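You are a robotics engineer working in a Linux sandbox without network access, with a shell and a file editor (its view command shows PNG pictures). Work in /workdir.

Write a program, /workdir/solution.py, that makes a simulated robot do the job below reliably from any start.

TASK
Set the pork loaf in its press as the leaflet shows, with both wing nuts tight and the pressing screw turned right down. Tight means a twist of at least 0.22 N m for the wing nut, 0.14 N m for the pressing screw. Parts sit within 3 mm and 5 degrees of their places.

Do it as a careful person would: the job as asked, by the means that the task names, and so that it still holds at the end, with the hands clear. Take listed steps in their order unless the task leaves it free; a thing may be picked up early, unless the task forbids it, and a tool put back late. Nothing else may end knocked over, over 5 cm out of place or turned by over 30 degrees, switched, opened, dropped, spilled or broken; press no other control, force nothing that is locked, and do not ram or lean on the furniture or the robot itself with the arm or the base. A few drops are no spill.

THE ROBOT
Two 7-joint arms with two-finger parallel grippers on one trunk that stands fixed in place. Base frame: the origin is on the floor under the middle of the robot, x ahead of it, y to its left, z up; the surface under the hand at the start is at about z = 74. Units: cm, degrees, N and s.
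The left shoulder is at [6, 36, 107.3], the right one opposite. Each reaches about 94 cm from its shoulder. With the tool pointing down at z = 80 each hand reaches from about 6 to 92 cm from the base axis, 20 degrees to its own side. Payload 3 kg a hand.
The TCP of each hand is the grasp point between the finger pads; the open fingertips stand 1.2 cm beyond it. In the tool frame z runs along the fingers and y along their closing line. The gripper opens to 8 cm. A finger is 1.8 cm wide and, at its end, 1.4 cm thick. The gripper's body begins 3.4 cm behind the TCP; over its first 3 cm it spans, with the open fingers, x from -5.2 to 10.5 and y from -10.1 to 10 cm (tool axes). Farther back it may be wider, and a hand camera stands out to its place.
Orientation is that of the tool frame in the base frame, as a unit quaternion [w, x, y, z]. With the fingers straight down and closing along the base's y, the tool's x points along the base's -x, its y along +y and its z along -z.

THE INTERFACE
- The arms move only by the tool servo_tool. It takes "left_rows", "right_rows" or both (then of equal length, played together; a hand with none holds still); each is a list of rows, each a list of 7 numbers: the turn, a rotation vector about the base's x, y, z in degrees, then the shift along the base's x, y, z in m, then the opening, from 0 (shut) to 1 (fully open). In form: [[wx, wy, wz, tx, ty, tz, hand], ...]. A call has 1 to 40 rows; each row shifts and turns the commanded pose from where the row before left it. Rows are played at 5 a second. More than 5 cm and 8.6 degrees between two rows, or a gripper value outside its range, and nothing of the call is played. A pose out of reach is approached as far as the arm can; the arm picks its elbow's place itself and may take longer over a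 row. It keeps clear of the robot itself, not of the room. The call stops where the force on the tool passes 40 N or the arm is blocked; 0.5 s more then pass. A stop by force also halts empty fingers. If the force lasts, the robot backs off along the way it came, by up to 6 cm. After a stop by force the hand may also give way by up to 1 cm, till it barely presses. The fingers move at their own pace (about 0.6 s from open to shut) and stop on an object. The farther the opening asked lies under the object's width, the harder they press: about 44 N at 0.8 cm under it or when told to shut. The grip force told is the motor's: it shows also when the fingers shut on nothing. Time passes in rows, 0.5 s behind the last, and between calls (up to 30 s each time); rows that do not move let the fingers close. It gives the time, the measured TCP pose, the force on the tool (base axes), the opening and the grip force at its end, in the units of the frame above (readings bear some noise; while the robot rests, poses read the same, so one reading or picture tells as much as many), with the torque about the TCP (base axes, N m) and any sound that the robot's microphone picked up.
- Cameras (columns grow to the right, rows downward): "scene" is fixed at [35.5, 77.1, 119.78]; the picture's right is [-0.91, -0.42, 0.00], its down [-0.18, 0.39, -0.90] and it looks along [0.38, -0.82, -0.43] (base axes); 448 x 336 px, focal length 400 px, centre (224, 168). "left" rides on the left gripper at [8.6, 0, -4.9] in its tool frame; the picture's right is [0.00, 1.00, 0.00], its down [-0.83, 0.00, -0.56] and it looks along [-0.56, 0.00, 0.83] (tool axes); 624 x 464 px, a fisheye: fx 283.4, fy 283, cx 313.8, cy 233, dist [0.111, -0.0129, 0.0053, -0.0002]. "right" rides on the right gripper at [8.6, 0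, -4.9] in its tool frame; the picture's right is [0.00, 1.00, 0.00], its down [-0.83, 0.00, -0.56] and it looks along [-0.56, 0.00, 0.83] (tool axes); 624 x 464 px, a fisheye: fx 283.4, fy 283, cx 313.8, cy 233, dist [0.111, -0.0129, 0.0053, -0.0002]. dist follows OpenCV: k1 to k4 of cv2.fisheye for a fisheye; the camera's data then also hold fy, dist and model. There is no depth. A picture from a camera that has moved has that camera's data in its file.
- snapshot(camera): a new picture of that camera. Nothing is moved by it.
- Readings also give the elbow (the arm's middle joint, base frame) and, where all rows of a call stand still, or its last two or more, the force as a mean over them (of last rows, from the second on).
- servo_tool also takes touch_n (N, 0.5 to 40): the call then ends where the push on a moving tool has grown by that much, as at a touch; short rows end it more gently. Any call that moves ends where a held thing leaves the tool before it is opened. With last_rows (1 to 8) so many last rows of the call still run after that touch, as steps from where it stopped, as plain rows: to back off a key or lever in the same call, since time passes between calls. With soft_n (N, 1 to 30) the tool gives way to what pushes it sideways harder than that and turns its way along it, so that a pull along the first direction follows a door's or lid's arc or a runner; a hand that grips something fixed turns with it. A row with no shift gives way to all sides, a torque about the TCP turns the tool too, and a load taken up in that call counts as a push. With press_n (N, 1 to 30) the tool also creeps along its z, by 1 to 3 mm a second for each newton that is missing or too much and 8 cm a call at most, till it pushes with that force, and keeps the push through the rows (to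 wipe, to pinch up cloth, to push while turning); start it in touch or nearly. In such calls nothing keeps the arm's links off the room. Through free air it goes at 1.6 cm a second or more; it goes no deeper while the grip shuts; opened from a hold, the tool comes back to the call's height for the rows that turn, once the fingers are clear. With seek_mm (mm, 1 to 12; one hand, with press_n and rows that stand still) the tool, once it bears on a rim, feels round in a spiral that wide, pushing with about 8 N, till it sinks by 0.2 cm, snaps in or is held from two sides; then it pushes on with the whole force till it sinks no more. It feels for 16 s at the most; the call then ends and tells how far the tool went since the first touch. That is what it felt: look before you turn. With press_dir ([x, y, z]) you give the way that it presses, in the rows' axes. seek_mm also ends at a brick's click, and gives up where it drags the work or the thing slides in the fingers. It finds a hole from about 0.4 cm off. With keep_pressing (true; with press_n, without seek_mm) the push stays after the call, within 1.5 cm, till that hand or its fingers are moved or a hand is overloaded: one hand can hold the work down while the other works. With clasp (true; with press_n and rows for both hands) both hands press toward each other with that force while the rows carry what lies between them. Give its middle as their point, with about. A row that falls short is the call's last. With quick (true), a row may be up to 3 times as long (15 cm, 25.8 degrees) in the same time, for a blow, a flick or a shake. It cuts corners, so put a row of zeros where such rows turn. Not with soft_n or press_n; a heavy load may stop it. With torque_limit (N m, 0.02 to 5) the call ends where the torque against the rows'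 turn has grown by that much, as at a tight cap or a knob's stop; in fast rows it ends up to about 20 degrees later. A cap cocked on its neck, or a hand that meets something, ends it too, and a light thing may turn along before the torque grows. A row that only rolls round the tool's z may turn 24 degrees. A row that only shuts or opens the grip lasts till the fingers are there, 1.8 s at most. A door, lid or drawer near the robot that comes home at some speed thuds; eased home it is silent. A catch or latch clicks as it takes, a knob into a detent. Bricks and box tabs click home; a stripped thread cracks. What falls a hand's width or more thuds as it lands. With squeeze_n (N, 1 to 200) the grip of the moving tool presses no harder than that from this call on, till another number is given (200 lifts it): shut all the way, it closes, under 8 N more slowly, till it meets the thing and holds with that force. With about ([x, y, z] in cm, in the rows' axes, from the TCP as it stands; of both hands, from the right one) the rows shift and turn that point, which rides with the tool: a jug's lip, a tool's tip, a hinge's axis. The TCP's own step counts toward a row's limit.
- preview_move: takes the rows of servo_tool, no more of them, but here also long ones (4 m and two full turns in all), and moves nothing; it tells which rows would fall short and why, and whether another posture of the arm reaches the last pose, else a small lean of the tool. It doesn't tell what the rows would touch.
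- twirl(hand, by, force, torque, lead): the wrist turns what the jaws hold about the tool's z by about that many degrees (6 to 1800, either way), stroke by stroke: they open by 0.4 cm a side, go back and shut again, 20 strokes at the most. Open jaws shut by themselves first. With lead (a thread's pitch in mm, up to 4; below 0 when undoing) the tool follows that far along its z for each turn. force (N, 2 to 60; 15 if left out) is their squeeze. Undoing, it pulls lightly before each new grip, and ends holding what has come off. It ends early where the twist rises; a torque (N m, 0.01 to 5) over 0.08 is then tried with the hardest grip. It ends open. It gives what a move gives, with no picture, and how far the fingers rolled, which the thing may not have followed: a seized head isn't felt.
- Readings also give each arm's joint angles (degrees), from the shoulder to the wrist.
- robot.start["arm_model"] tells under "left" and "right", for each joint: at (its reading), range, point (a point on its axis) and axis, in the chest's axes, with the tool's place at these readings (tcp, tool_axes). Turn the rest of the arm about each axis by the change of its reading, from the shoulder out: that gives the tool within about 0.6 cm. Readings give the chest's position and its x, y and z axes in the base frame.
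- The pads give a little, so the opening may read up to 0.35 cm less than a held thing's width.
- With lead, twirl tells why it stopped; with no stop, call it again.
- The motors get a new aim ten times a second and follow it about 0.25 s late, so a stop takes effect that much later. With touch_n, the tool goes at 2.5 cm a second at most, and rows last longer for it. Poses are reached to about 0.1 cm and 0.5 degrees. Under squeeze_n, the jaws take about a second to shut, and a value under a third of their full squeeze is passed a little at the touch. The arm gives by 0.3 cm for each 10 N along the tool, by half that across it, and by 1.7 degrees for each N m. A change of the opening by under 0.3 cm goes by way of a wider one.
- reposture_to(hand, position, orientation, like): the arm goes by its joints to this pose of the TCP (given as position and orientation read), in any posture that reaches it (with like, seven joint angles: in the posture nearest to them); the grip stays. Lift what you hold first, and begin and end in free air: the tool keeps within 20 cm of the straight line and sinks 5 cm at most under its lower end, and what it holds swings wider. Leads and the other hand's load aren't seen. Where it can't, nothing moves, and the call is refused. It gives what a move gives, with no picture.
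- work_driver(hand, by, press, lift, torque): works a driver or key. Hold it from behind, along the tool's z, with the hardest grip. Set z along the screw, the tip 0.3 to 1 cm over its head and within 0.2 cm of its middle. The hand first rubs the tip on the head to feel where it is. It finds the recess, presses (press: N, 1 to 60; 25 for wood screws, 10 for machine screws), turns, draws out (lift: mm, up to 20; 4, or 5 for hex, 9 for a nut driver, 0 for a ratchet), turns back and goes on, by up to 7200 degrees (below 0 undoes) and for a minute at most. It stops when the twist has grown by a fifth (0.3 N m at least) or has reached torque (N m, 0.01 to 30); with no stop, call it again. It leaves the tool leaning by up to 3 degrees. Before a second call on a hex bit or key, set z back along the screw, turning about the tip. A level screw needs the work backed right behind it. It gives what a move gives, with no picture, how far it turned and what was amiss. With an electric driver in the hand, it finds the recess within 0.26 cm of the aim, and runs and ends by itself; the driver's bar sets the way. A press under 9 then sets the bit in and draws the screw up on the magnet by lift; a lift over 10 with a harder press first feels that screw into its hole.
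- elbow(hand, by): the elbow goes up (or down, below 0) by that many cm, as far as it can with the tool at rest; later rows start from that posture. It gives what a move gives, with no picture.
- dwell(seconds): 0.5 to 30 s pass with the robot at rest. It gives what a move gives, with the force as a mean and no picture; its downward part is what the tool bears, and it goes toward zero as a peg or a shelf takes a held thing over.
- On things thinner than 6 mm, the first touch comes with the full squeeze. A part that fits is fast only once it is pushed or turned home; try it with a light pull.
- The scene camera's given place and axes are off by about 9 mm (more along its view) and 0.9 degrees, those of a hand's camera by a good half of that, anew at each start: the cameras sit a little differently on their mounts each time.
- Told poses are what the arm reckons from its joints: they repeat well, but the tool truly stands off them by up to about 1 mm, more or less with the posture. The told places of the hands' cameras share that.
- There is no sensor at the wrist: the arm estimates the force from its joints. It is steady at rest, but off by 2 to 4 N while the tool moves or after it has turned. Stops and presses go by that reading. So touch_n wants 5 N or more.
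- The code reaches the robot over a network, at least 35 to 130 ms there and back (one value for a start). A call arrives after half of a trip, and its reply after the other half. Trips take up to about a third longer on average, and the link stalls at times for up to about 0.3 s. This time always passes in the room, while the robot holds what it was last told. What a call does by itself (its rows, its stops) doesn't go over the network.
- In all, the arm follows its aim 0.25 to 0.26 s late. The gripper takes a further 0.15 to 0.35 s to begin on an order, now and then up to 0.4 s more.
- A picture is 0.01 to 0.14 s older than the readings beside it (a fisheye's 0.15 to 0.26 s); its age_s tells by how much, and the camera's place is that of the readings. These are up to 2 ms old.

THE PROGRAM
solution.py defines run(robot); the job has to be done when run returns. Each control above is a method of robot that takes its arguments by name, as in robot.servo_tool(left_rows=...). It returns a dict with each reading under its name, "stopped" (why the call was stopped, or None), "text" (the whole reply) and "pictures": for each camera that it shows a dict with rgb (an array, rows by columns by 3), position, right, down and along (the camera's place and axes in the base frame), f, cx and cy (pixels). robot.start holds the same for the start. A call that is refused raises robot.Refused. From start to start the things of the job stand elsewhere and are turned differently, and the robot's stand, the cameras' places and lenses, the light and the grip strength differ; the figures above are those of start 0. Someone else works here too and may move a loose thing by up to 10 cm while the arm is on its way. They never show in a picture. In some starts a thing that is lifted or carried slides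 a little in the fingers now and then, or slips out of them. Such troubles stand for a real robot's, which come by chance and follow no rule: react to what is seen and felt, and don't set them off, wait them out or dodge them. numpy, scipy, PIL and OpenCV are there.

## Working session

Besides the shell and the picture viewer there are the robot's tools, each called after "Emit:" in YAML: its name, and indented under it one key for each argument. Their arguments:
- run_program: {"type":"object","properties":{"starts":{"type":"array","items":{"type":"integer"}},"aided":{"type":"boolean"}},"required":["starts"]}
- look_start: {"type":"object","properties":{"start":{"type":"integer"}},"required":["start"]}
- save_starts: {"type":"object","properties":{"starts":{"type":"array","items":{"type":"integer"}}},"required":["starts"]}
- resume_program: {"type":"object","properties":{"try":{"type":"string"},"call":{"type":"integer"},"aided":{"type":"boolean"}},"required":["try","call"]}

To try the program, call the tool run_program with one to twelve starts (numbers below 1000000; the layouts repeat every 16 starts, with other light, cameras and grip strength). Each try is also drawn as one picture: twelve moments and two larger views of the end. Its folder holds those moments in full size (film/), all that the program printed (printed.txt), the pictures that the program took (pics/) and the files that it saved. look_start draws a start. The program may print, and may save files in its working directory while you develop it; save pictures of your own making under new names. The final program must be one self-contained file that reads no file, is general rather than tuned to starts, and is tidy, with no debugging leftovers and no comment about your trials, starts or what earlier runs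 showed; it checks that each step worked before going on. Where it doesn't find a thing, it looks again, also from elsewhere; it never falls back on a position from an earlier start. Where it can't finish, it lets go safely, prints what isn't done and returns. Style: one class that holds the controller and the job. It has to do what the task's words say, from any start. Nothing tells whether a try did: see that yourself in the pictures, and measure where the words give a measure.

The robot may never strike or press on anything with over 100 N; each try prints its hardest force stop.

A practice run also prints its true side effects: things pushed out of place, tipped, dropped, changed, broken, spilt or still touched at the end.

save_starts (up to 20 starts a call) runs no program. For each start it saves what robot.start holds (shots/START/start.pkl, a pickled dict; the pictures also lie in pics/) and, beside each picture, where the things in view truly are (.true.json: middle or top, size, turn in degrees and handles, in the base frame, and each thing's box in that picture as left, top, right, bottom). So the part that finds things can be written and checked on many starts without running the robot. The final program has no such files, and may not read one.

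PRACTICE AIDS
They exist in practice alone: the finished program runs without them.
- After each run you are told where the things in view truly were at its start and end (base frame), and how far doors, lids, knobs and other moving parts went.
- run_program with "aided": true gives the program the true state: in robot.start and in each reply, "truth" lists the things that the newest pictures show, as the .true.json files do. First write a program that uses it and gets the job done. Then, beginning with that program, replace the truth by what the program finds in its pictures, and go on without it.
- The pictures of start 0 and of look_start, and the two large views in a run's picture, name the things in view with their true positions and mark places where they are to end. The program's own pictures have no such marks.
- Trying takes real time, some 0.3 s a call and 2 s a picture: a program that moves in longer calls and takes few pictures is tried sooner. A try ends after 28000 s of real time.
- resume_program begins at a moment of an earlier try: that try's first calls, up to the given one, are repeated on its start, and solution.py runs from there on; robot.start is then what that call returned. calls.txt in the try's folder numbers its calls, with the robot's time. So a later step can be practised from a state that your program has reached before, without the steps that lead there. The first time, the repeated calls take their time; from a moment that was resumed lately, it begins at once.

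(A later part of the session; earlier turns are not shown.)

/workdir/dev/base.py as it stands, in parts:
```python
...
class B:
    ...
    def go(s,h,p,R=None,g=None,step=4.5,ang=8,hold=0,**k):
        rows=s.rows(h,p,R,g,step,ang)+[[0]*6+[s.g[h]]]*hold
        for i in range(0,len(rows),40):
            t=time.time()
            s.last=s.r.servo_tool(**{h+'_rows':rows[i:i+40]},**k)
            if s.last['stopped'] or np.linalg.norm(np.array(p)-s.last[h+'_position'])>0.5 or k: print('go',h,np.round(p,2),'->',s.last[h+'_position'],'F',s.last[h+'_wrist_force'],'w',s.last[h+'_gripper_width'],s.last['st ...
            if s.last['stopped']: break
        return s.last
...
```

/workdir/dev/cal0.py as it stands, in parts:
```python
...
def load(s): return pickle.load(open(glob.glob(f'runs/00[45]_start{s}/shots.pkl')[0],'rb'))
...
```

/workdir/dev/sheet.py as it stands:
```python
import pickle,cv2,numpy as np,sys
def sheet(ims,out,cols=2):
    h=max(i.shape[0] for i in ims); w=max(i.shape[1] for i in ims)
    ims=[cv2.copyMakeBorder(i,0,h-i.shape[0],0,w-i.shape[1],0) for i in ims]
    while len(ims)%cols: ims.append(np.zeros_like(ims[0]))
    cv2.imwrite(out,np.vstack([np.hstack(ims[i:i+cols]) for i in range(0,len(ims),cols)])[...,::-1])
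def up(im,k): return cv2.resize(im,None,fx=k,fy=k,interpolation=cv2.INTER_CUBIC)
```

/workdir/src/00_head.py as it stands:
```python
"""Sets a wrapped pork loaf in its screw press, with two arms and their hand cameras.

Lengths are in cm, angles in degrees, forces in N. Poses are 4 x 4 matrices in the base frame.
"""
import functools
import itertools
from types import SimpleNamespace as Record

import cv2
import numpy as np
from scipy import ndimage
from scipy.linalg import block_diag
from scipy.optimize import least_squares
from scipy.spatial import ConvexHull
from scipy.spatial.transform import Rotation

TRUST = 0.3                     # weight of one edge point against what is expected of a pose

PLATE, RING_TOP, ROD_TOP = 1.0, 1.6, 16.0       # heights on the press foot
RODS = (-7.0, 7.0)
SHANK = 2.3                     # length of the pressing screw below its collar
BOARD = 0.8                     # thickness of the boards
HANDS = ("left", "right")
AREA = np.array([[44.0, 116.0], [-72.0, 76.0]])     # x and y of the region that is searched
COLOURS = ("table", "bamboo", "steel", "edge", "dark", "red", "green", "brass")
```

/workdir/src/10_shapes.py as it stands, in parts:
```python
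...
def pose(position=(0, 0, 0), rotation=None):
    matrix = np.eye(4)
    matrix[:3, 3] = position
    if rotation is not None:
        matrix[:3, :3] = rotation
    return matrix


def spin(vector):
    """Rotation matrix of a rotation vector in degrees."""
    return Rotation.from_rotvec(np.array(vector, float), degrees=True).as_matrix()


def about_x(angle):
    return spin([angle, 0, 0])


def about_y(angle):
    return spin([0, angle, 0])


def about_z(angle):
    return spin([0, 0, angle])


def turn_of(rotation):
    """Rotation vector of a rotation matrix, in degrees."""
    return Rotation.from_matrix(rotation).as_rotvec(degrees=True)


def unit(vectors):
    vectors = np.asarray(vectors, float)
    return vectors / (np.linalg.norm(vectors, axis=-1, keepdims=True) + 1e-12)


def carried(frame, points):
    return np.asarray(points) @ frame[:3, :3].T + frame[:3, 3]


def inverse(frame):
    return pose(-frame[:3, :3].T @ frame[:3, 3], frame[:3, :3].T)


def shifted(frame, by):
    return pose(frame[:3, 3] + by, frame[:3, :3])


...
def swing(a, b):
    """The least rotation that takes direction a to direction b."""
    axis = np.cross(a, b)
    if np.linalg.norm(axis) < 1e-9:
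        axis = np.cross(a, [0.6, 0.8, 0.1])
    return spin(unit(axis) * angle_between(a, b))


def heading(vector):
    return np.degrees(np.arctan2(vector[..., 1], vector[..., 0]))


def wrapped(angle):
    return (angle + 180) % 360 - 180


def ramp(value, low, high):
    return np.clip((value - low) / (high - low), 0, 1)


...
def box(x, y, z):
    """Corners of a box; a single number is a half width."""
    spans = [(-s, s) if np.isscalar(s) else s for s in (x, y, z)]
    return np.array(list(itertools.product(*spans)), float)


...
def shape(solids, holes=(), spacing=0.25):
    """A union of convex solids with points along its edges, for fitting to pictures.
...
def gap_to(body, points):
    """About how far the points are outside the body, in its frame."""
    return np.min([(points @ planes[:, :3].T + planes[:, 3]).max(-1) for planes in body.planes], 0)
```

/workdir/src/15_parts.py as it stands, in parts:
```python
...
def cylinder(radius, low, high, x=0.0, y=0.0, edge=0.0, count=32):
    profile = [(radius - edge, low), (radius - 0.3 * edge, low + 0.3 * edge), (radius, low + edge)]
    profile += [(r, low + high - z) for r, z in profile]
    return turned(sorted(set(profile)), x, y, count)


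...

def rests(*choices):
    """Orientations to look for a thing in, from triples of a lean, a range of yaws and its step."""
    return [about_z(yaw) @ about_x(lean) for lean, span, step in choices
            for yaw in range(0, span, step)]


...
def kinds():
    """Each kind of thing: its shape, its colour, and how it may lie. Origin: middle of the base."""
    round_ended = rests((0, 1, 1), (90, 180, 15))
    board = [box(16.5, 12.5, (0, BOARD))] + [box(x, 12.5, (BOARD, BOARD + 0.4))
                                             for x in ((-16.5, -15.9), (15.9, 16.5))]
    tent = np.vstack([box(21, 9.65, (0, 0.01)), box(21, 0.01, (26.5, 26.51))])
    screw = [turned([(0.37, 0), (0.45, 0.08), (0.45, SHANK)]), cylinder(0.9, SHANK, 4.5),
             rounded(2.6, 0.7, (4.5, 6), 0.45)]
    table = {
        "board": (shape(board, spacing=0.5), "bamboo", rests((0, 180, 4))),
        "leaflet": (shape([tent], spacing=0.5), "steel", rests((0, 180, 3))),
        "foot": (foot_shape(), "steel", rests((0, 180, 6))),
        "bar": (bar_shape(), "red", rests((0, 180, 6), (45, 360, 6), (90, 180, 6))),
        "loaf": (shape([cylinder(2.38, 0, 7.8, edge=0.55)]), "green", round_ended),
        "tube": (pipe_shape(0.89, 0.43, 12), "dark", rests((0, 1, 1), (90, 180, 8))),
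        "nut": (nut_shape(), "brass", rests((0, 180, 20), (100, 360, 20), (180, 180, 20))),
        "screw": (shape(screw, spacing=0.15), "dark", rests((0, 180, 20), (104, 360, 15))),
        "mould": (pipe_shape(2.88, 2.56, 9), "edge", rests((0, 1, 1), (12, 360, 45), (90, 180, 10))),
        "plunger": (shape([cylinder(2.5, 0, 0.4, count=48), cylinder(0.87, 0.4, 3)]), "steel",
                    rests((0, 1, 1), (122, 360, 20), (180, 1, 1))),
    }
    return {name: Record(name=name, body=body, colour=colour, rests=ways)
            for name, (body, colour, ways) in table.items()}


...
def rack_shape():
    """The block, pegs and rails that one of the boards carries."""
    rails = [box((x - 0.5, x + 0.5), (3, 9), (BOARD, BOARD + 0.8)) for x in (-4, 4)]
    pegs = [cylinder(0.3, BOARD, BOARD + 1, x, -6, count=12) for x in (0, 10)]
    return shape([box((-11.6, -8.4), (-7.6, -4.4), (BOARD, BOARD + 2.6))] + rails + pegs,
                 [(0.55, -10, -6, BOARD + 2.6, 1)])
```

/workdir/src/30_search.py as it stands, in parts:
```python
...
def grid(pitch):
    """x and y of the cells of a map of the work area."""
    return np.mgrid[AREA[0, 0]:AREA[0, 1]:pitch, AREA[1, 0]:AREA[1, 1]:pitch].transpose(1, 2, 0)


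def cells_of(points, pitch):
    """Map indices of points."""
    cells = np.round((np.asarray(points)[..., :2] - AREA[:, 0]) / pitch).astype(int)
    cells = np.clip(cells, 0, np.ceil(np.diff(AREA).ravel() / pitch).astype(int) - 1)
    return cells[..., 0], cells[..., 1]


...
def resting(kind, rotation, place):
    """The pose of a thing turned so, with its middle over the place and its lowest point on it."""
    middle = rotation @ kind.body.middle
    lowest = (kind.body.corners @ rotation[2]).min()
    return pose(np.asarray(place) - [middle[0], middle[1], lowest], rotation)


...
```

View /workdir/v/a.png

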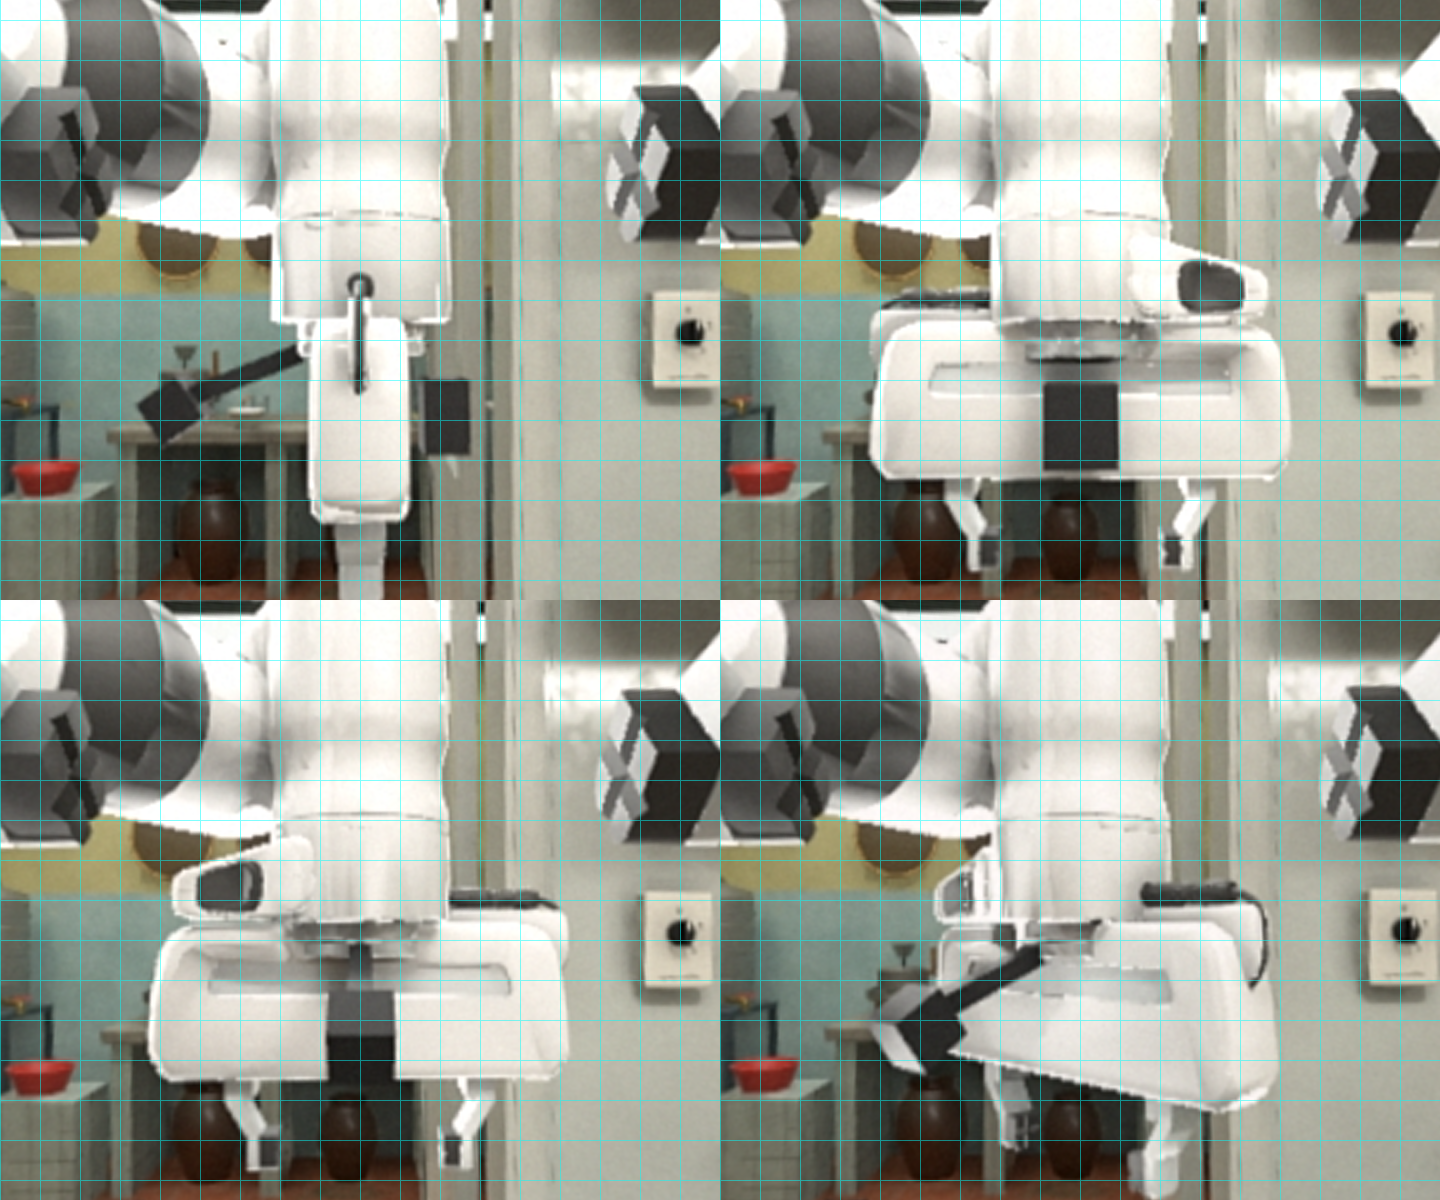

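View /workdir/runs/006_start3/film/10_141s.png

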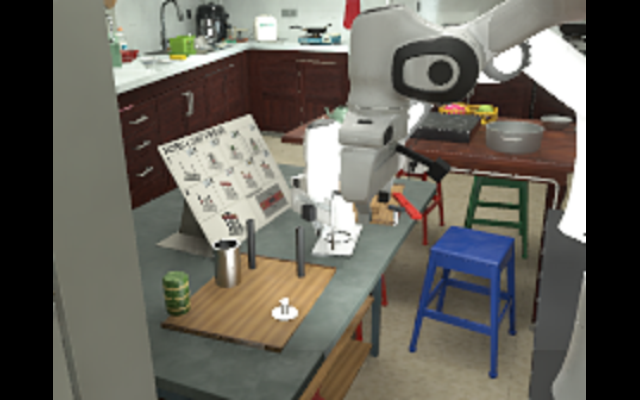

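```bash
cd /workdir && python3 - <<'E'
import pickle,numpy as np,sys
sys.path.insert(0,'dev')
from env import *
st=pickle.load(open('shots/0/start.pkl','rb'))
for h in HANDS:
    m=st['arm_model'][h]
    print(h, m if not isinstance(m,dict) else {k:v for k,v in m.items()})
for s in range(16):
    th,ins=pickle.load(open(f'dev/found{s}.pkl','rb')); g=grid(.5)[ins>0]
    print(s,g.min(0),g.max(0),[round(float(f[2,3]),2) for n,f in th if n in('board','foot')],end=' | ')
E
```

```text
left {'at': [9.62, -14.04, 7.02, 146.18, 2.29, 47.81, 14.88], 'range': [[-164.0, 164.0], [-99.0, 99.0], [-164.0, 164.0], [6.0, 174.0], [-164.0, 164.0], [-33.0, 179.0], [-209.0, 119.0]], 'point': [[6.0, 36.0, 0.0], [6.0, 36.0, 0.0], [-1.56, 37.28, 30.66], [6.1, 34.96, 32.64], [38.86, 25.91, 12.94], [38.86, 25.91, 12.94], [47.35, 23.65, 2.24]], 'axis': [[0.0, 0.0, -1.0], [0.1671, 0.9859, 0.0], [0.2392, -0.0405, -0.9701], [0.2828, 0.9587, 0.0297], [-0.7157, 0.1903, 0.672], [0.257, 0.9664, 0.0001], [0.0005, -0.0002, 1.0]], 'slides': [False, False, False, False, False, False, False], 'tcp': [47.35, 23.65, -7.76], 'tool_axes': [[-1.0, 0.0002, 0.0005], [0.0002, 1.0, 0.0002], [-0.0005, 0.0002, -1.0]]}
right {'at': [4.76, 0.23, -0.92, 129.13, 0.01, 50.66, 3.88], 'range': [[-164.0, 164.0], [-99.0, 99.0], [-164.0, 164.0], [6.0, 174.0], [-164.0, 164.0], [-33.0, 179.0], [-209.0, 119.0]], 'point': [[6.0, -36.0, 0.0], [6.0, -36.0, 0.0], [6.13, -35.99, 31.6], [14.36, -35.44, 31.57], [49.2, -33.1, 13.59], [49.2, -33.1, 13.59], [57.98, -32.51, 2.89]], 'axis': [[0.0, 0.0, 1.0], [-0.083, 0.9966, 0.0], [0.004, 0.0003, 1.0], [-0.067, 0.9978, -0.0001], [0.7714, 0.0517, -0.6342], [-0.0668, 0.9978, 0.0001], [-0.0004, 0.0001, -1.0]], 'slides': [False, False, False, False, False, False, False], 'tcp': [57.97, -32.51, -7.11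], 'tool_axes': [[-1.0, 0.0008, 0.0004], [0.0008, 1.0, 0.0001], [-0.0004, 0.0001, -1.0]]}
0 [ 51.5 -61. ] [115.5  58. ] [73.86, 73.87, 74.16] | 1 [ 56.5 -66. ] [115.5  52.5] [73.88, 73.93, 74.03] | 2 [ 51.5 -61. ] [115.5  55.5] [73.82, 73.85, 74.05] | 3 [ 51.5 -61.5] [115.5  57. ] [73.92, 73.81, 73.96] | 4 [ 51.5 -41.5] [115.5  75.5] [73.85, 73.97, 73.93] | 5 [ 51.5 -61.5] [115.5  58. ] [73.9, 73.95, 74.15] | 6 [ 51.5 -51.5] [115.5  68. ] [73.84, 73.92, 74.0] | 7 [ 56.5 -66.5] [115.5  52.5] [73.87, 73.81, 73.96] | 8 [ 51.5 -51.5] [115.5  67.5] [74.04, 73.98, 74.02] | 9 [ 51.5 -61.5] [115.5  57.5] [73.78, 73.9, 74.08] | 10 [ 51. -56.] [115.5  62.5] [73.93, 73.87, 74.19] | 11 [ 51.5 -61.5] [115.5  57.5] [73.93, 73.95, 74.14] | 12 [ 51.5 -61.5] [115.5  57.5] [73.84, 73.87, 74.07] | 13 [ 51.5 -56.5] [115.5  62.5] [73.87, 73.9, 73.97] | 14 [ 51.5 -51.5] [115.5  67.5] [73.94, 73.93, 74.0] | 15 [ 51.5 -56.5] [115.5  62.5] [73.87, 73.83, 74.09] | 
```

```bash
cd /workdir && cat > src/40_arms.py <<'E'


# ---------------------------------------------------------------- what the arms can reach

def tool_pose(position, yaw=0.0, pitch=0.0):
    """A pose of the tool; with no yaw and pitch its fingers point down and close along y."""
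    return pose(position, about_z(yaw) @ about_y(pitch) @ DOWN)


def lean_of(tools):
    return np.degrees(np.arccos(np.clip(-tools[..., 2, 2], -1, 1)))


def posture(hand, tools):
    """The arm's posture, elbow up, at tool poses; usable tells whether it can take them."""
    point, z = tools[..., :3, 3], tools[..., :3, 2]
    shoulder = SHOULDER * [1, SIDE[hand], 1]
    forearm = unit(point - 20.7 * z - shoulder) - [0, 0, 0.5]
    for _ in range(3):
        inward = unit(z * (forearm * z).sum(-1, keepdims=True) - forearm)
        wrist = point - 20.7 * z + 8.8 * inward
        reach = np.linalg.norm(wrist - shoulder, axis=-1, keepdims=True)
        out = (wrist - shoulder) / reach
        up = unit([0, 0, 1] - out * out[..., 2:])
        bend = np.arccos(np.clip((reach ** 2 + 39.3 ** 2 - 32.7 ** 2) / (2 * reach * 39.3), -1, 1))
        elbow = wrist - 39.3 * (out * np.cos(bend) - up * np.sin(bend))
        forearm = out * np.cos(bend + 0.21) - up * np.sin(bend + 0.21)
    hinge = np.cross(z, inward)
    twist = np.arctan2((tools[..., :3, 0] * hinge).sum(-1), (tools[..., :3, 0] * inward).sum(-1))
    twist = wrapped(45 - SIDE[hand] * np.degrees(twist)) - 45
    upright = (hinge * np.cross(up, out)).sum(-1)
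    usable = ((reach[..., 0] < REACH) & (reach[..., 0] > 30) & (abs(twist + 45) < 154)
              & ((forearm * z).sum(-1) < 0.97) & (upright > 0.3) & (lean_of(tools) < 66))
    return Record(wrist=wrist, elbow=elbow, hinge=hinge, twist=twist, reach=reach[..., 0],
                  usable=usable, outward=out)


def route(hand, start, goal):
    """Tool poses from start to goal on a straight line, with the wrist turning the way it can."""
    ends = np.array([start, goal])
    leans = np.array([turn_of(swing([0, 0, -1], tool[:3, 2])) for tool in ends])
    yaws = heading((spin(-leans) @ ends[:, :3, :3] @ DOWN)[..., 0])
    bearings = heading(ends[:, :3, 3] - SHOULDER * [1, SIDE[hand], 1])
    expected = np.diff(SIDE[hand] * posture(hand, ends).twist + bearings)[0]
    turn = expected + wrapped(yaws[1] - yaws[0] - expected)
    shares = np.linspace(0, 1, 41)[:, None]
    tools = np.tile(np.eye(4), (len(shares), 1, 1))
    tools[:, :3, :3] = (spin(leans[0] + shares * (leans[1] - leans[0]))
                        @ spin((yaws[0] + shares * turn) * [0, 0, 1]) @ DOWN)
    tools[:, :3, 3] = start[:3, 3] + shares * (goal[:3, 3] - start[:3, 3])
    return tools


def within_reach(hand, tools):
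    """The poses drawn toward the shoulder where they are too far from it."""
    arm, tools = posture(hand, tools), tools.copy()
    tools[..., :2, 3] -= arm.outward[..., :2] * np.maximum(arm.reach - REACH, 0)[..., None]
    return tools


def steps_along(tools, stride, turn=8.0):
    """Turns and shifts that follow a path at an even pace, starting and ending gently."""
    rotations = Rotation.from_matrix(tools[:, :3, :3])
    turns = np.degrees((rotations[1:] * rotations[:-1].inv()).magnitude())
    lengths = np.linalg.norm(np.diff(tools[:, :3, 3], axis=0), axis=1)
    progress = np.r_[0, np.cumsum(np.maximum(lengths / stride, turns / turn) + 1e-6)]
    paces = np.ones(int(progress[-1]) + 1)
    if len(paces) > 2:
        paces = np.r_[0.5, paces[1:], 0.5]
    marks = np.r_[0, np.cumsum(paces)] / paces.sum() * progress[-1]
    marks[-1] = progress[-1]
    rotations = Slerp(progress, rotations)(marks)
    places = np.column_stack([np.interp(marks, progress, axis) for axis in tools[:, :3, 3].T])
    return np.hstack([(rotations[1:] * rotations[:-1].inv()).as_rotvec(degrees=True),
                      np.diff(places, axis=0) / 100])


# ---------------------------------------------------------------- room for the hand

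def skin(solids, pitch):
    """Points all over the surface of convex solids."""
    body, points = shape(solids, spacing=pitch), []
    for corners, planes in zip(solids, body.planes):
        spans = [np.linspace(low, high, int((high - low) / pitch) + 2)
                 for low, high in zip(corners.min(0), corners.max(0))]
        cloud = np.array(np.meshgrid(*spans)).reshape(3, -1).T
        gaps = (cloud @ planes[:, :3].T + planes[:, 3]).max(1)
        points.append(cloud[(gaps < 0.01) & (gaps > -0.6 * pitch)])
    return np.vstack([body.corners, body.points, *points]).astype(np.float32)


@functools.cache
def palm_points():
    """The gripper without its fingers: body, wrist, counterweight, camera and its strut."""
    wrist = np.vstack([cylinder(4.5, -15.5, -10.5, count=16), box(2.3, (0, 9.2), (-13.5, -10.5))])
    strut = np.vstack([box((2, 2.1), 0.6, (-9.8, -8.3)), box((8, 8.1), 0.6, (-7.2, -5.8))])
    return skin([box(2.2, 10.2, (-11, -3.35)), cylinder(3.3, -10.5, -8.3, count=12), wrist, strut,
                 box((-5.3, -2.2), 1.7, (-8.2, -4.0)), box((7.6, 11), 1.5, (-7, -3.1))], 0.7)


@functools.cache
def finger_points(opening):
    upper = np.vstack([box(1, (0.2, 1.6), (-1.1, -1)), box(1.05, (0.9, 2.7), (-3.4, -2.4))])
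    finger = skin([box(0.9, (0, 1.42), (-1, FINGERTIP)), upper], 0.45) + [0, opening / 2, 0]
    return np.vstack([finger, finger * [1, -1, 1]]).astype(np.float32)


def height_map(bodies, table, pitch):
    """The height of what stands on the table, given as pairs of a shape and its pose."""
    places = grid(pitch)
    heights = np.full(places.shape[:2], table, np.float32)
    for body, frame in bodies:
        for corners, planes in zip(body.solids, body.planes):
            x, y = cells_of(carried(frame, corners), pitch)
            window = np.s_[x.min():x.max() + 1, y.min():y.max() + 1]
            planes = planes @ inverse(frame)
            rising = planes[:, 2] >= 0
            slopes = np.where(rising, 1, -1) * np.maximum(abs(planes[:, 2]), 1e-6)
            levels = -(places[window] @ planes[:, :2].T + planes[:, 3]) / slopes
            top = levels[..., rising].min(-1)
            solid = top >= levels[..., ~rising].max(-1)
            heights[window] = np.maximum(heights[window], np.where(solid, top, table))
    return heights


def obstacles(bodies, table, sides):
    """Height maps, widened by each of MARGINS and for the arm; beside the table all is wall."""
    heights, across = height_map(bodies, table, 0.2), grid(0.2)[0, :, 1]
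    heights[:, (across < sides[0]) | (across > sides[1])] = table + 27
    widened = [cv2.dilate(heights, cv2.getStructuringElement(
        cv2.MORPH_ELLIPSE, (2 * round(margin / 0.2) + 1,) * 2)) for margin in MARGINS]
    radii = np.hypot(*np.mgrid[-6:7, -6:7])
    arm = ndimage.grey_dilation(ndimage.maximum_filter(heights, 5)[::5, ::5], footprint=radii <= 6,
                                structure=np.sqrt(np.maximum(36 - radii ** 2, 0)))
    return Record(widened=widened, arm=arm)


def headroom(heights, tools, points):
    """How far points that ride with the tool stay above a height map, for each tool pose."""
    placed = points @ tools[:, :3, :3].transpose(0, 2, 1).astype(np.float32)
    placed += tools[:, None, :3, 3]
    return (placed[..., 2] - heights[cells_of(placed, 0.2)]).min(1)


def arm_headroom(maps, hand, tools):
    arm = posture(hand, tools)
    head = tools[:, :3, 3] - 20.7 * tools[:, :3, 2]
    balls = [head + share * (arm.wrist - head) for share in (0, 0.5)]
    balls += [arm.wrist + offset * arm.hinge for offset in (-7, -3.5, 3.5, 7)]
    balls += [arm.wrist + share * (arm.elbow - arm.wrist) for share in np.arange(0, 0.8, 0.08)]
    balls = np.array(balls)
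    return (balls[..., 2] - maps.arm[cells_of(balls, 1.0)]).min(0)


def crowding(maps, hand, tools, opening):
    """A cost for how near the hand comes to things at each pose; infinite where it would touch."""
    costs = np.where(posture(hand, tools).usable, 0.0, np.inf)
    costs[arm_headroom(maps, hand, tools) < 0.3] = np.inf
    for points, gap, prices in ((finger_points(round(opening, 1)), 0.08, (np.inf, 1, 0.5, 0, 0)),
                                (palm_points(), 0.25, (np.inf, np.inf, 3, 1.2, 0.4))):
        doubtful = np.flatnonzero(np.isfinite(costs))
        for heights, price in list(zip(maps.widened, prices))[::-1]:
            if price and len(doubtful):
                doubtful = doubtful[headroom(heights, tools[doubtful], points) < gap]
                costs[doubtful] += price
    return costs


def strain(hand, tools):
    """A cost for leaning the tool, stretching the arm and twisting the wrist far."""
    arm = posture(hand, tools)
    return ((lean_of(tools) / 22) ** 2 + 1.5 * ramp(arm.reach, REACH - 3, REACH)
            + 0.2 * ((arm.twist + 45) / 150) ** 2)
E
cat >> src/00_head.py <<'E'
SIDE = dict(left=1, right=-1)
SHOULDER = np.array([6, 36, 107.3])
REACH = 70.6                    # farthest that the wrist is taken from the shoulder
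DOWN = np.diag([-1.0, 1, -1])
FINGERTIP = 1.17                # how far the fingers stand beyond the tool's point
MARGINS = (0.2, 0.4, 0.8, 1.4, 2.4)
E
sed -i 's/import Rotation$/import Rotation, Slerp/' src/00_head.py
cat > /tmp/a.py <<'E'
import sys; sys.path.insert(0,'dev')
from env import *
err=[]
for p in glob.glob('runs/00*/shots.pkl'):
  for sh in pickle.load(open(p,'rb')):
    h=sh['cam']; r=sh['read']; q=r[h+'_orientation']; T=pose(r[h+'_position'],Rotation.from_quat([*q[1:],q[0]]).as_matrix())
    a=posture(h,T); j=r[h+'_joint angles']
    err.append([a.twist-j[6],np.linalg.norm(a.elbow-r[h+'_elbow']),a.usable,lean_of(T),a.reach,j[4],j[5],j[6]])
err=np.array(err,float); print(len(err),np.percentile(abs(err[:,:2]),[50,90,100],axis=0)); print(err[(abs(err[:,0])>6)|(err[:,2]==0)][:20])
print(len(palm_points()),len(finger_points(5.)))
E
python3 /tmp/a.py
```

```text
265 [[  2.01   1.21]
 [  5.32   3.04]
 [199.69  23.26]]
[[   0.85    0.98    0.     22.01   71.88   -8.8    65.3    30.1 ]
 [   0.82    1.81    0.     22.26   71.94   -8.3    66.7    29.  ]
 [   1.09    1.24    0.     21.79   71.92   -7.     65.7    28.5 ]
 [   1.      1.25    0.     21.79   71.91   -7.     65.5    28.6 ]
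 [   8.39    3.05    1.      0.34   43.47   12.1    25.2     0.6 ]
 [  30.01    9.47    1.     11.14   41.33   13.     16.8    60.3 ]
 [  -0.3     1.77    0.     22.49   71.91    1.8   107.      8.2 ]
 [ -10.62    5.75    1.      0.11   55.81  -17.     50.8  -113.4 ]
 [ -11.23    5.92    1.      0.36   55.8   -17.9    49.4  -112.8 ]
 [ -13.75    7.1     1.      0.11   55.43  -22.1    46.4  -110.6 ]
 [  -8.01    4.68    1.     14.7    65.52  -16.1    87.1     1.7 ]
 [ -15.04    8.96    1.      9.9    59.66  -14.     64.9   -82.  ]
 [ -13.56    8.11    1.     10.09   54.16  -31.     57.7  -110.1 ]
 [ -10.09    6.44    1.     19.81   63.5   -27.     91.1   -18.7 ]
 [ -10.95    6.44    1.      9.98   65.03  -15.5    82.7    36.1 ]
 [  12.55   15.63    0.     35.64   40.32 -124.7    34.8   117.8 ]
 [-199.69   23.26    0.     36.24   38.46 -137.2    -2.7    71.9 ]
 [ -31.12   17.12    1.      4.14   45.18  -47.9    48.4    21.2 ]
 [  62.11   16.03    1.     30.97   46.57   28.5     1.1    25.5 ]
 [  45.57   13.16    1.     35.86   44.76   14.3     2.2    25.3 ]]
3330 778
```

```bash
cd /workdir && python3 - <<'E'
s=open('src/15_parts.py').read()
s=s.replace('''    return {name: Record(name=name, body=body, colour=colour, rests=ways)
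            for name, (body, colour, ways) in table.items()}
''','''    table["rack"], table["peg"] = (rack_shape(), None, []), (shape([cylinder(0.4, 0, 3)]), None, [])
    found = {name: Record(name=name, body=body, bulk=body, colour=colour, rests=ways)
             for name, (body, colour, ways) in table.items()}
    stave = box((2.53, 2.86), 0.46, (0, 9))
    found["mould"].bulk = shape([stave @ about_z(yaw) for yaw in range(0, 360, 18)], spacing=9)
    return found
''')
a=s.index('@functools.cache\ndef rack_shape'); rack=s[a:].replace('@functools.cache\n','')
s=s[:a].rstrip()+'\n'
s=s.replace('def rests(',rack+'\n\ndef rests(')
open('src/15_parts.py','w').write(s)
s=open('src/10_shapes.py').read()
s=s.replace('''def shifted(frame, by):
    return pose(frame[:3, 3] + by, frame[:3, :3])
''','''def shifted(frames, by):
    frames = np.array(frames)
    frames[..., :3, 3] += by
    return frames


def raised(frames, by):
    return shifted(frames, np.multiply.outer(by, [0, 0, 1]))
''')
open('src/10_shapes.py','w').write(s)
E
cat > src/45_plans.py <<'E'


# ---------------------------------------------------------------- choosing grips and places

# Where each part is gripped: yaw of the jaws, point along x, height, width there, and a price.
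GRIP_POINTS = dict(
    mould=[(0, 0, 7.3, 5.76, 0), (0, 0, 8.2, 5.76, 0.6)],
    loaf=[(0, 0, 6.0, 4.76, 0), (0, 0, 7.0, 4.76, 0.3), (0, 0, 7.5, 4.76, 1.5)],
    plunger=[(0, 0, 2.1, 1.74, 0), (0, 0, 2.7, 1.74, 0.8)],
    tube=[(0, 0, 11.0, 1.78, 0), (0, 0, 11.7, 1.78, 1.0)],
    bar=[(0, 0, 1.4, 2.8, 0), (0, 0, 1.7, 2.8, 1.0), (0, -2.2, 1.5, 2.8, 3), (0, 2.2, 1.5, 2.8, 3)],
    nut=[(90, 0, 1.85, 4.15, 0), (0, 0, 1.45, 1.8, 2.0)],
    screw=[(0, 0, 5.2, 1.4, 0), (90, 0, 5.3, 5.2, 1.0)])
# How far above its seat a part may be let go, to slide the rest of the way.
SLIDE = dict(mould=0, loaf=3.5, plunger=0.9, tube=1.0, bar=0, nut=0, screw=0)


def spun(frame, step):
    """The frame turned about its own z by each multiple of the step."""
    return np.array([frame @ pose(rotation=about_z(yaw)) for yaw in range(0, 360, step)])


def twins(name, frame):
    """The poses in which a part looks the same as in this one."""
    frames = spun(frame, 180 if name in ("bar", "nut", "screw", "foot") else 10)
    if name in ("mould", "loaf", "tube", "bar"):
        flip = pose(2 * kinds()[name].body.middle, about_x(180))
        frames = np.concatenate([frames, frames @ flip])
    return frames


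@functools.cache
def grips(name):
    """The ways to hold a part, cheapest first. A skew grip is good only for moving it aside."""
    body, ways = kinds()[name].body, []
    skews = (0, -11, 11, -21, 21) if name == "bar" else (0,)
    for (yaw, x, z, width, price), pitch, skew in itertools.product(
            GRIP_POINTS[name], range(-60, 61, 12), skews):
        tool = tool_pose((x, 0, z), yaw, pitch) @ pose(rotation=about_x(skew))
        opening = min(8.0, width + 1.6 + abs(skew) / 40)
        if (gap_to(body, carried(tool, palm_points())).min() > 0.3
                and gap_to(body, carried(tool, finger_points(opening))).min() > 0.2):
            ways.append(Record(tool=tool, width=width, opening=opening, skew=skew,
                               price=price + abs(skew) / 4 + (pitch / 40) ** 2))
    return sorted(ways, key=lambda way: way.price)


def best_pick(maps, hand, name, frame, grip):
    """The cheapest tool pose that takes the part with this grip, and its cost."""
    tools = twins(name, frame) @ grip.tool
    tools = tools[posture(hand, tools).usable & posture(hand, raised(tools, 5)).usable]
    if not len(tools):
        return None, np.inf
    costs = strain(hand, tools) + crowding(maps, hand, tools, grip.opening)
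    return tools[costs.argmin()], costs.min()


def best_place(maps, hand, place, tool_in_part, width):
    """The cheapest of a place's poses for a part held so, with how far above it to let go."""
    tools = place.frames @ tool_in_part
    hovering = raised(tools, place.depth + 1.5)
    usable = posture(hand, tools).usable & posture(hand, hovering).usable
    frames, tools, hovering = place.frames[usable], tools[usable], hovering[usable]
    if not len(tools):
        return Record(cost=np.inf)
    opening = min(8.0, round(width + 1.0, 1))
    rise = np.maximum(0.2 - headroom(maps.widened[0], tools, finger_points(opening)),
                      0.4 - headroom(maps.widened[1], tools, palm_points())).clip(0, place.slide)
    costs = (np.maximum(strain(hand, tools), strain(hand, hovering)) + 0.3 * rise
             + crowding(maps, hand, raised(tools, rise), opening))
    best = costs.argmin()
    return Record(cost=costs[best], frame=frames[best], rise=rise[best], opening=opening)


def best_carry(maps, name, frame, place, bound=np.inf):
    """The cheapest way for one hand to take a part from its pose to a place, or None."""
    best = None
    for (number, grip), hand in itertools.product(enumerate(grips(name)), HANDS):
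        if grip.price < bound and not (grip.skew and place.final):
            if (number, hand) not in place.costs:
                place.costs[number, hand] = best_place(maps, hand, place, grip.tool, grip.width).cost
            cost = grip.price + place.costs[number, hand] + place.spent.get((number, hand), 0)
            tool, more = best_pick(maps, hand, name, frame, grip) if cost < bound else (None, 0)
            if cost + more < bound:
                bound = cost + more
                best = Record(cost=bound, hand=hand, grip=grip, tool=tool, place=place,
                              key=(number, hand))
    return best


def make_place(frames, depth=0.0, slide=0.0, final=False):
    """Equally good poses for a part, how deep it goes in there, and how far it may slide in."""
    return Record(frames=frames, depth=depth, slide=slide, final=final, costs={}, spent={})


def free_spots(maps, inside, radius, count):
    """Level spots with this much room round them, the roomiest within both arms' reach first."""
    places = grid(0.5)
    heights = maps.widened[0][cells_of(places, 0.2)]
    level = ndimage.maximum_filter(heights, 3) - ndimage.minimum_filter(heights, 3) < 0.1
    room = 0.5 * ndimage.distance_transform_edt(level & (inside > 1) & (heights < heights.min() + 0.9))
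    farthest = np.hypot(places[..., 0] - SHOULDER[0], abs(places[..., 1]) + SHOULDER[1])
    merit = np.where(room > radius, np.minimum(room - radius, 3) - 0.3 * (farthest - 74).clip(0), -99)
    spots = []
    while len(spots) < count and merit.max() > -99:
        cell = np.unravel_index(merit.argmax(), merit.shape)
        spots.append([*places[cell], heights[cell]])
        merit[np.linalg.norm(places - places[cell], axis=-1) < 7] = -99
    return spots


def stopovers(maps, inside, name):
    """Places on the table where a part can be put down to be gripped anew."""
    kind, places = kinds()[name], []
    ways = dict(mould=(0, 90), loaf=(0, 90), tube=(0, 90), screw=(104,)).get(name, (0,))
    for lean in ways:
        upright = lean == 0 and name not in ("bar", "nut")
        radius = np.hypot(*(kind.body.corners - kind.body.middle)[:, :2 if lean == 0 else 3].T[[0, -1]])
        for spot in free_spots(maps, inside, radius.max() + 1, 6 if upright else 3):
            for yaw in (0,) if upright else range(0, 360 if name == "screw" else 180, 45):
                frame = resting(kind, about_z(yaw) @ about_x(lean), spot)
                places.append(make_place(twins(name, frame)))
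    return places


def plan_carry(maps, inside, name, frame, place):
    """The next carry toward the place: straight there if that is easy enough, else to a stopover."""
    best = best_carry(maps, name, frame, place)
    bound = best.cost - STOPOVER_PRICE if best else np.inf
    for stop in stopovers(maps, inside, name) if bound > 1 else []:
        onward = best_carry(maps, name, stop.frames[0], place, bound)
        later = onward.cost if onward else 40 + 20 * (stop.frames[0][2, 2] < 0.5)
        first = best_carry(maps, name, frame, stop, bound - later) if later < bound else None
        if first:
            best, bound = first, first.cost + later
    return best


def shortfall(frames):
    """A cost for how far the press's rods and middle lie from where upright tools reach easily."""
    points = frames[:, None, :2, 3] + np.array([*RODS, 0])[:, None] * frames[:, None, :2, 0]
    far = np.array([np.linalg.norm(points - SHOULDER[:2] * [1, side], axis=-1) for side in (1, -1)])
    return (0.2 * (far - 75.5).clip(0, 12) ** 2).sum((0, 2)) + 100 * (far.min(0) - 77.5).clip(0).sum(1)


def slid(frame, move, share=1.0):
    """The frame after a share of a move along x and y and about the vertical."""
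    return pose(frame[:3, 3] + [share * move[0], share * move[1], 0],
                about_z(share * move[2]) @ frame[:3, :3])


def plan_drag(around, maps, inside, foot):
    """How to slide the foot, held by its ring, to where the arms work better; None if it may stay.

    around are the obstacles without the foot, maps those with it.
    """
    moves = np.mgrid[-20:3:1.0, -12:13:1.5, -60:61:10.0].reshape(3, -1).T
    costs = shortfall(np.array([slid(foot, move) for move in moves]))
    costs += np.linalg.norm(moves * [0.1, 0.1, 0.02], axis=1)
    plate, shares = skin([box(9.5, 5, (0.2, 0.3))], 0.9), np.linspace(0, 1, 9)
    holds = np.array([tool_pose((0, 0, PLATE + FINGERTIP + 0.12), yaw, pitch)
                      for yaw in range(0, 360, 6) for pitch in (0, -8, 8)])
    prices = {hand: crowding(maps, hand, foot @ holds, 8.0) + strain(hand, foot @ holds)
              for hand in HANDS}
    worth = shortfall(foot[None])[0] - DRAG_PRICE
    for move in moves[np.argsort(costs)[:np.sum(costs < worth)]]:
        path = np.array([slid(foot, move, share) for share in shares])
        if (headroom(around.widened[2], path[-1:], plate).min() < -0.05
                or headroom(around.widened[1], path[1:], plate).min() < -0.05
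                or inside[cells_of(carried(path[-1], plate), 0.5)].min() < 0.5):
            continue
        ways = sorted((price, hand, number) for hand in HANDS
                      for number, price in enumerate(prices[hand]) if np.isfinite(price))
        for _, hand, number in ways[:12]:
            tools = path @ holds[number]
            if (np.isfinite(crowding(around, hand, tools, 8.0)).all()
                    and abs(np.diff(posture(hand, tools).twist)).max() < 90):
                return Record(hand=hand, move=move, hold=holds[number])
    return None
E
cat >> src/00_head.py <<'E'
STOPOVER_PRICE = 9.0
DRAG_PRICE = 6.0
E
cat > dev/t_plan.py <<'E'
import sys; sys.path.insert(0,'/workdir/dev')
from env import *
SEATS=[('mould',0,1,.6),('loaf',0,1,9),('plunger',0,8.8,1.2),('tube',-7,1,15),('tube',7,1,15),('bar',0,13,3),('nut',-7,15.3,.7),('nut',7,15.3,.7),('screw',0,13.7,.5)]
for s in map(int,sys.argv[1:]):
    t0=time.time()
    th,inside=pickle.load(open(f'/workdir/dev/found{s}.pkl','rb')); th=[Record(name=n,frame=f,done=False) for n,f in th]
    b=min([t for t in th if t.name=='board'],key=lambda t:t.frame[1,3]); F=b.frame if b.frame[1,0]<0 else b.frame@pose(rotation=about_z(180)); th.append(Record(name='rack',frame=F))
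    ys=grid(.5)[inside>0][:,1]; sides=(ys.min()-1,ys.max()+1)
    foot=[t for t in th if t.name=='foot'][0]; foot.frame=pose([*foot.frame[:2,3],74],about_z(heading(foot.frame[:3,0])))
    M=lambda *ex:obstacles([(kinds()[t.name].bulk,t.frame) for t in th if all(t is not e for e in ex)],74.,sides)
    d=plan_drag(M(foot),M(),inside,foot.frame); out=['sf%.0f'%shortfall(foot.frame[None])[0]]
    if d:
        foot.frame=slid(foot.frame,d.move); out.append('drag %s %s p%.0f sf%.0f'%(d.hand[0],d.move,lean_of(d.hold),shortfall(foot.frame[None])[0]))
    for name,x,z,depth in SEATS:
        t=[t for t in th if t.name==name and not t.done][0]; G=foot.frame@pose((x,0,z))
        for leg in range(4):
            m=M(t); place=make_place(twins(name,G) if name=='bar' else spun(G,10),depth,SLIDE[name],True)
            c=plan_carry(m,inside,name,t.frame,place)
            if c is None: out.append(name+' NONE'); break
            p=best_place(m,c.hand,c.place,c.grip.tool,c.grip.width)
            out.append('%s%s %s%.0f/%.0f c%.1f'%(name[:3],'' if c.place.final else '*',c.hand[0],lean_of(c.tool),lean_of(p.frame@c.grip.tool),c.cost)+(' r%.1f'%p.rise if p.rise else '')+(' s%d'%c.grip.skew if c.grip.skew else ''))
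            t.frame=p.frame
            if c.place.final: break
        t.frame=G; t.done=True
    print(s,'%.0fs'%(time.time()-t0),', '.join(out),flush=True)
E
export OMP_NUM_THREADS=1 OPENBLAS_NUM_THREADS=1; (timeout 550 python3 dev/t_plan.py 0 1 2 3 4 5 6 7 > /tmp/o1 2>&1 &  timeout 550 python3 dev/t_plan.py 8 9 10 11 12 13 14 15 > /tmp/o2 2>&1; wait; cat /tmp/o1 /tmp/o2)
```

```text
0 3s sf0, mou l0/0 c0.6, loa l1/0 c1.3 r3.4, plu l1/12 c0.8 r0.6, tub l0/0 c0.3 r1.0, tub l0/0 c0.3 r1.0, bar r3/0 c0.1, nut r10/12 c1.1, nut r13/12 c3.2, screw NONE
1 3s sf480, drag r [-8.  0. 10.] p0 sf0, mou l0/0 c0.0, loa l12/12 c2.4 r3.5, plu l2/0 c0.2 r0.5, tub l12/12 c2.6 r1.0, tub l0/0 c0.9 r1.0, bar r8/0 c1.4, nut NONE, nut r2/0 c0.4, scr r0/0 c0.0
2 1s sf5, mou l0/0 c0.1, loa l0/0 c1.9 r3.4, plu l2/0 c0.2 r0.5, tub l12/12 c3.5 r1.0, tub l0/0 c0.3 r1.0, bar r2/0 c0.1, nut r1/0 c2.1, nut r1/0 c0.0, scr r0/0 c0.0
3 1s sf0, mou l0/0 c0.1, loa l1/0 c1.5 r3.4, plu l1/0 c0.2 r0.5, tub l0/0 c0.3 r1.0, tub l0/0 c0.3 r1.0, bar r10/12 c0.6, nut r1/0 c0.5, nut r2/0 c0.0, scr r0/0 c0.1
4 5s sf40, drag l [ -7.   -1.5 -40. ] p0 sf2, mou l0/0 c0.0, loa l2/0 c1.3 r3.4, plu l10/12 c1.2 r0.6, tub l0/0 c0.3 r1.0, tub l0/0 c0.3 r1.0, bar NONE, nut r1/0 c0.0, nut NONE, scr l3/0 c0.4
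5 1s sf337, drag r [-7.  0. 20.] p0 sf0, mou l0/0 c0.0, loa l1/0 c1.3 r3.4, plu l9/24 c2.7 r0.7, tub l0/0 c0.3 r1.0, tub l0/0 c0.3 r1.0, bar r11/12 c1.9, nut r1/0 c0.0, nut r1/0 c0.1, scr r2/0 c0.1
6 4s sf635, mou l8/12 c1.0, loa l12/12 c2.0 r3.5, plu l1/0 c2.3 r0.5, tub l24/24 c4.7 r1.0, tub l0/0 c1.0 r1.0, bar NONE, nut r25/24 c3.0, nut l1/0 c0.3, scr l12/12 c0.7
7 5s sf8, drag l [ -3.   3. -40.] p0 sf0, mou* l13/24 c3.4, mou l0/0 c0.0, loa l1/0 c1.3 r3.4, plunger NONE, tub l0/0 c1.0 r1.0, tub l0/0 c0.3 r1.0, bar r10/12 c1.8, nut r1/0 c0.0, nut r2/0 c0.0, scr r1/0 c0.4
8 3s sf36, drag l [-4.  -4.5 20. ] p0 sf3, mou l0/0 c0.2, loa l10/12 c2.0 r3.5, plu l1/0 c0.2 r0.5, tub l12/12 c2.6 r1.0, tub l0/0 c0.3 r1.0, bar l8/12 c8.1, nut r1/0 c1.5, nut r1/0 c3.5, scr r1/0 c0.4
9 2s sf14, drag r [-4.   1.5  0. ] p0 sf2, mou l0/0 c0.0, loa l1/0 c1.3 r3.4, plu l1/0 c0.1 r0.5, tub l12/12 c2.6 r1.0, tub l0/0 c0.3 r1.0, bar r3/0 c0.0, nut r1/0 c0.0, nut r2/0 c2.5, scr r1/0 c0.0
10 2s sf443, drag l [-8.  -1.5 30. ] p0 sf0, mou l0/0 c0.4, loa l2/0 c1.7 r3.4, plu l0/0 c0.6 r0.5, tub l0/0 c0.8 r1.0, tub l0/0 c0.3 r1.0, bar r4/0 c0.3, nut r1/0 c2.1, nut r35/36 c6.5, scr r0/0 c0.0
11 3s sf95, drag r [-6.  3. 20.] p0 sf0, mou l0/0 c0.0, loa l1/0 c1.3 r3.4, plu l8/24 c4.1 r0.7, tub l0/0 c0.3 r1.0, tub l0/0 c0.9 r1.0, bar r3/0 c1.0, nut r1/0 c0.0, nut NONE, scr r0/0 c1.0
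12 2s sf10, drag l [-6.  3.  0.] p0 sf0, mou l1/12 c0.8, loa l11/12 c2.0 r3.5, plu l2/0 c0.1 r0.5, tub l0/0 c1.0 r1.0, tub l0/0 c0.3 r1.0, bar r0/0 c0.0, nut r2/0 c0.0, nut r3/0 c0.6, scr r1/0 c0.1
13 2s sf506, drag l [ -6.   -1.5 -60. ] p0 sf2, mou l1/12 c1.6, loa l3/0 c1.3 r3.4, plu l1/0 c0.2 r0.5, tub l0/0 c0.3 r1.0, tub l0/0 c1.7 r1.0, bar r3/0 c0.4, nut r14/12 c2.3, nut r1/0 c3.4, scr r0/0 c0.5
14 8s sf201, drag l [-10.   0.  40.] p0 sf0, mou l0/0 c0.0, loaf NONE, plu l2/12 c0.8 r0.6, tub l0/0 c0.3 r1.0, tub l0/0 c0.3 r1.0, bar NONE, nut r0/0 c0.0, nut r2/0 c2.0, scr r2/0 c0.0
15 1s sf5, mou l0/0 c0.4, loa l4/0 c1.8 r3.4, plu l2/0 c0.2 r0.5, tub l0/0 c0.3 r1.0, tub l0/0 c0.5 r1.0, bar r23/24 c6.6, nut r1/0 c0.0, nut r12/12 c0.8, scr l0/0 c0.0
```

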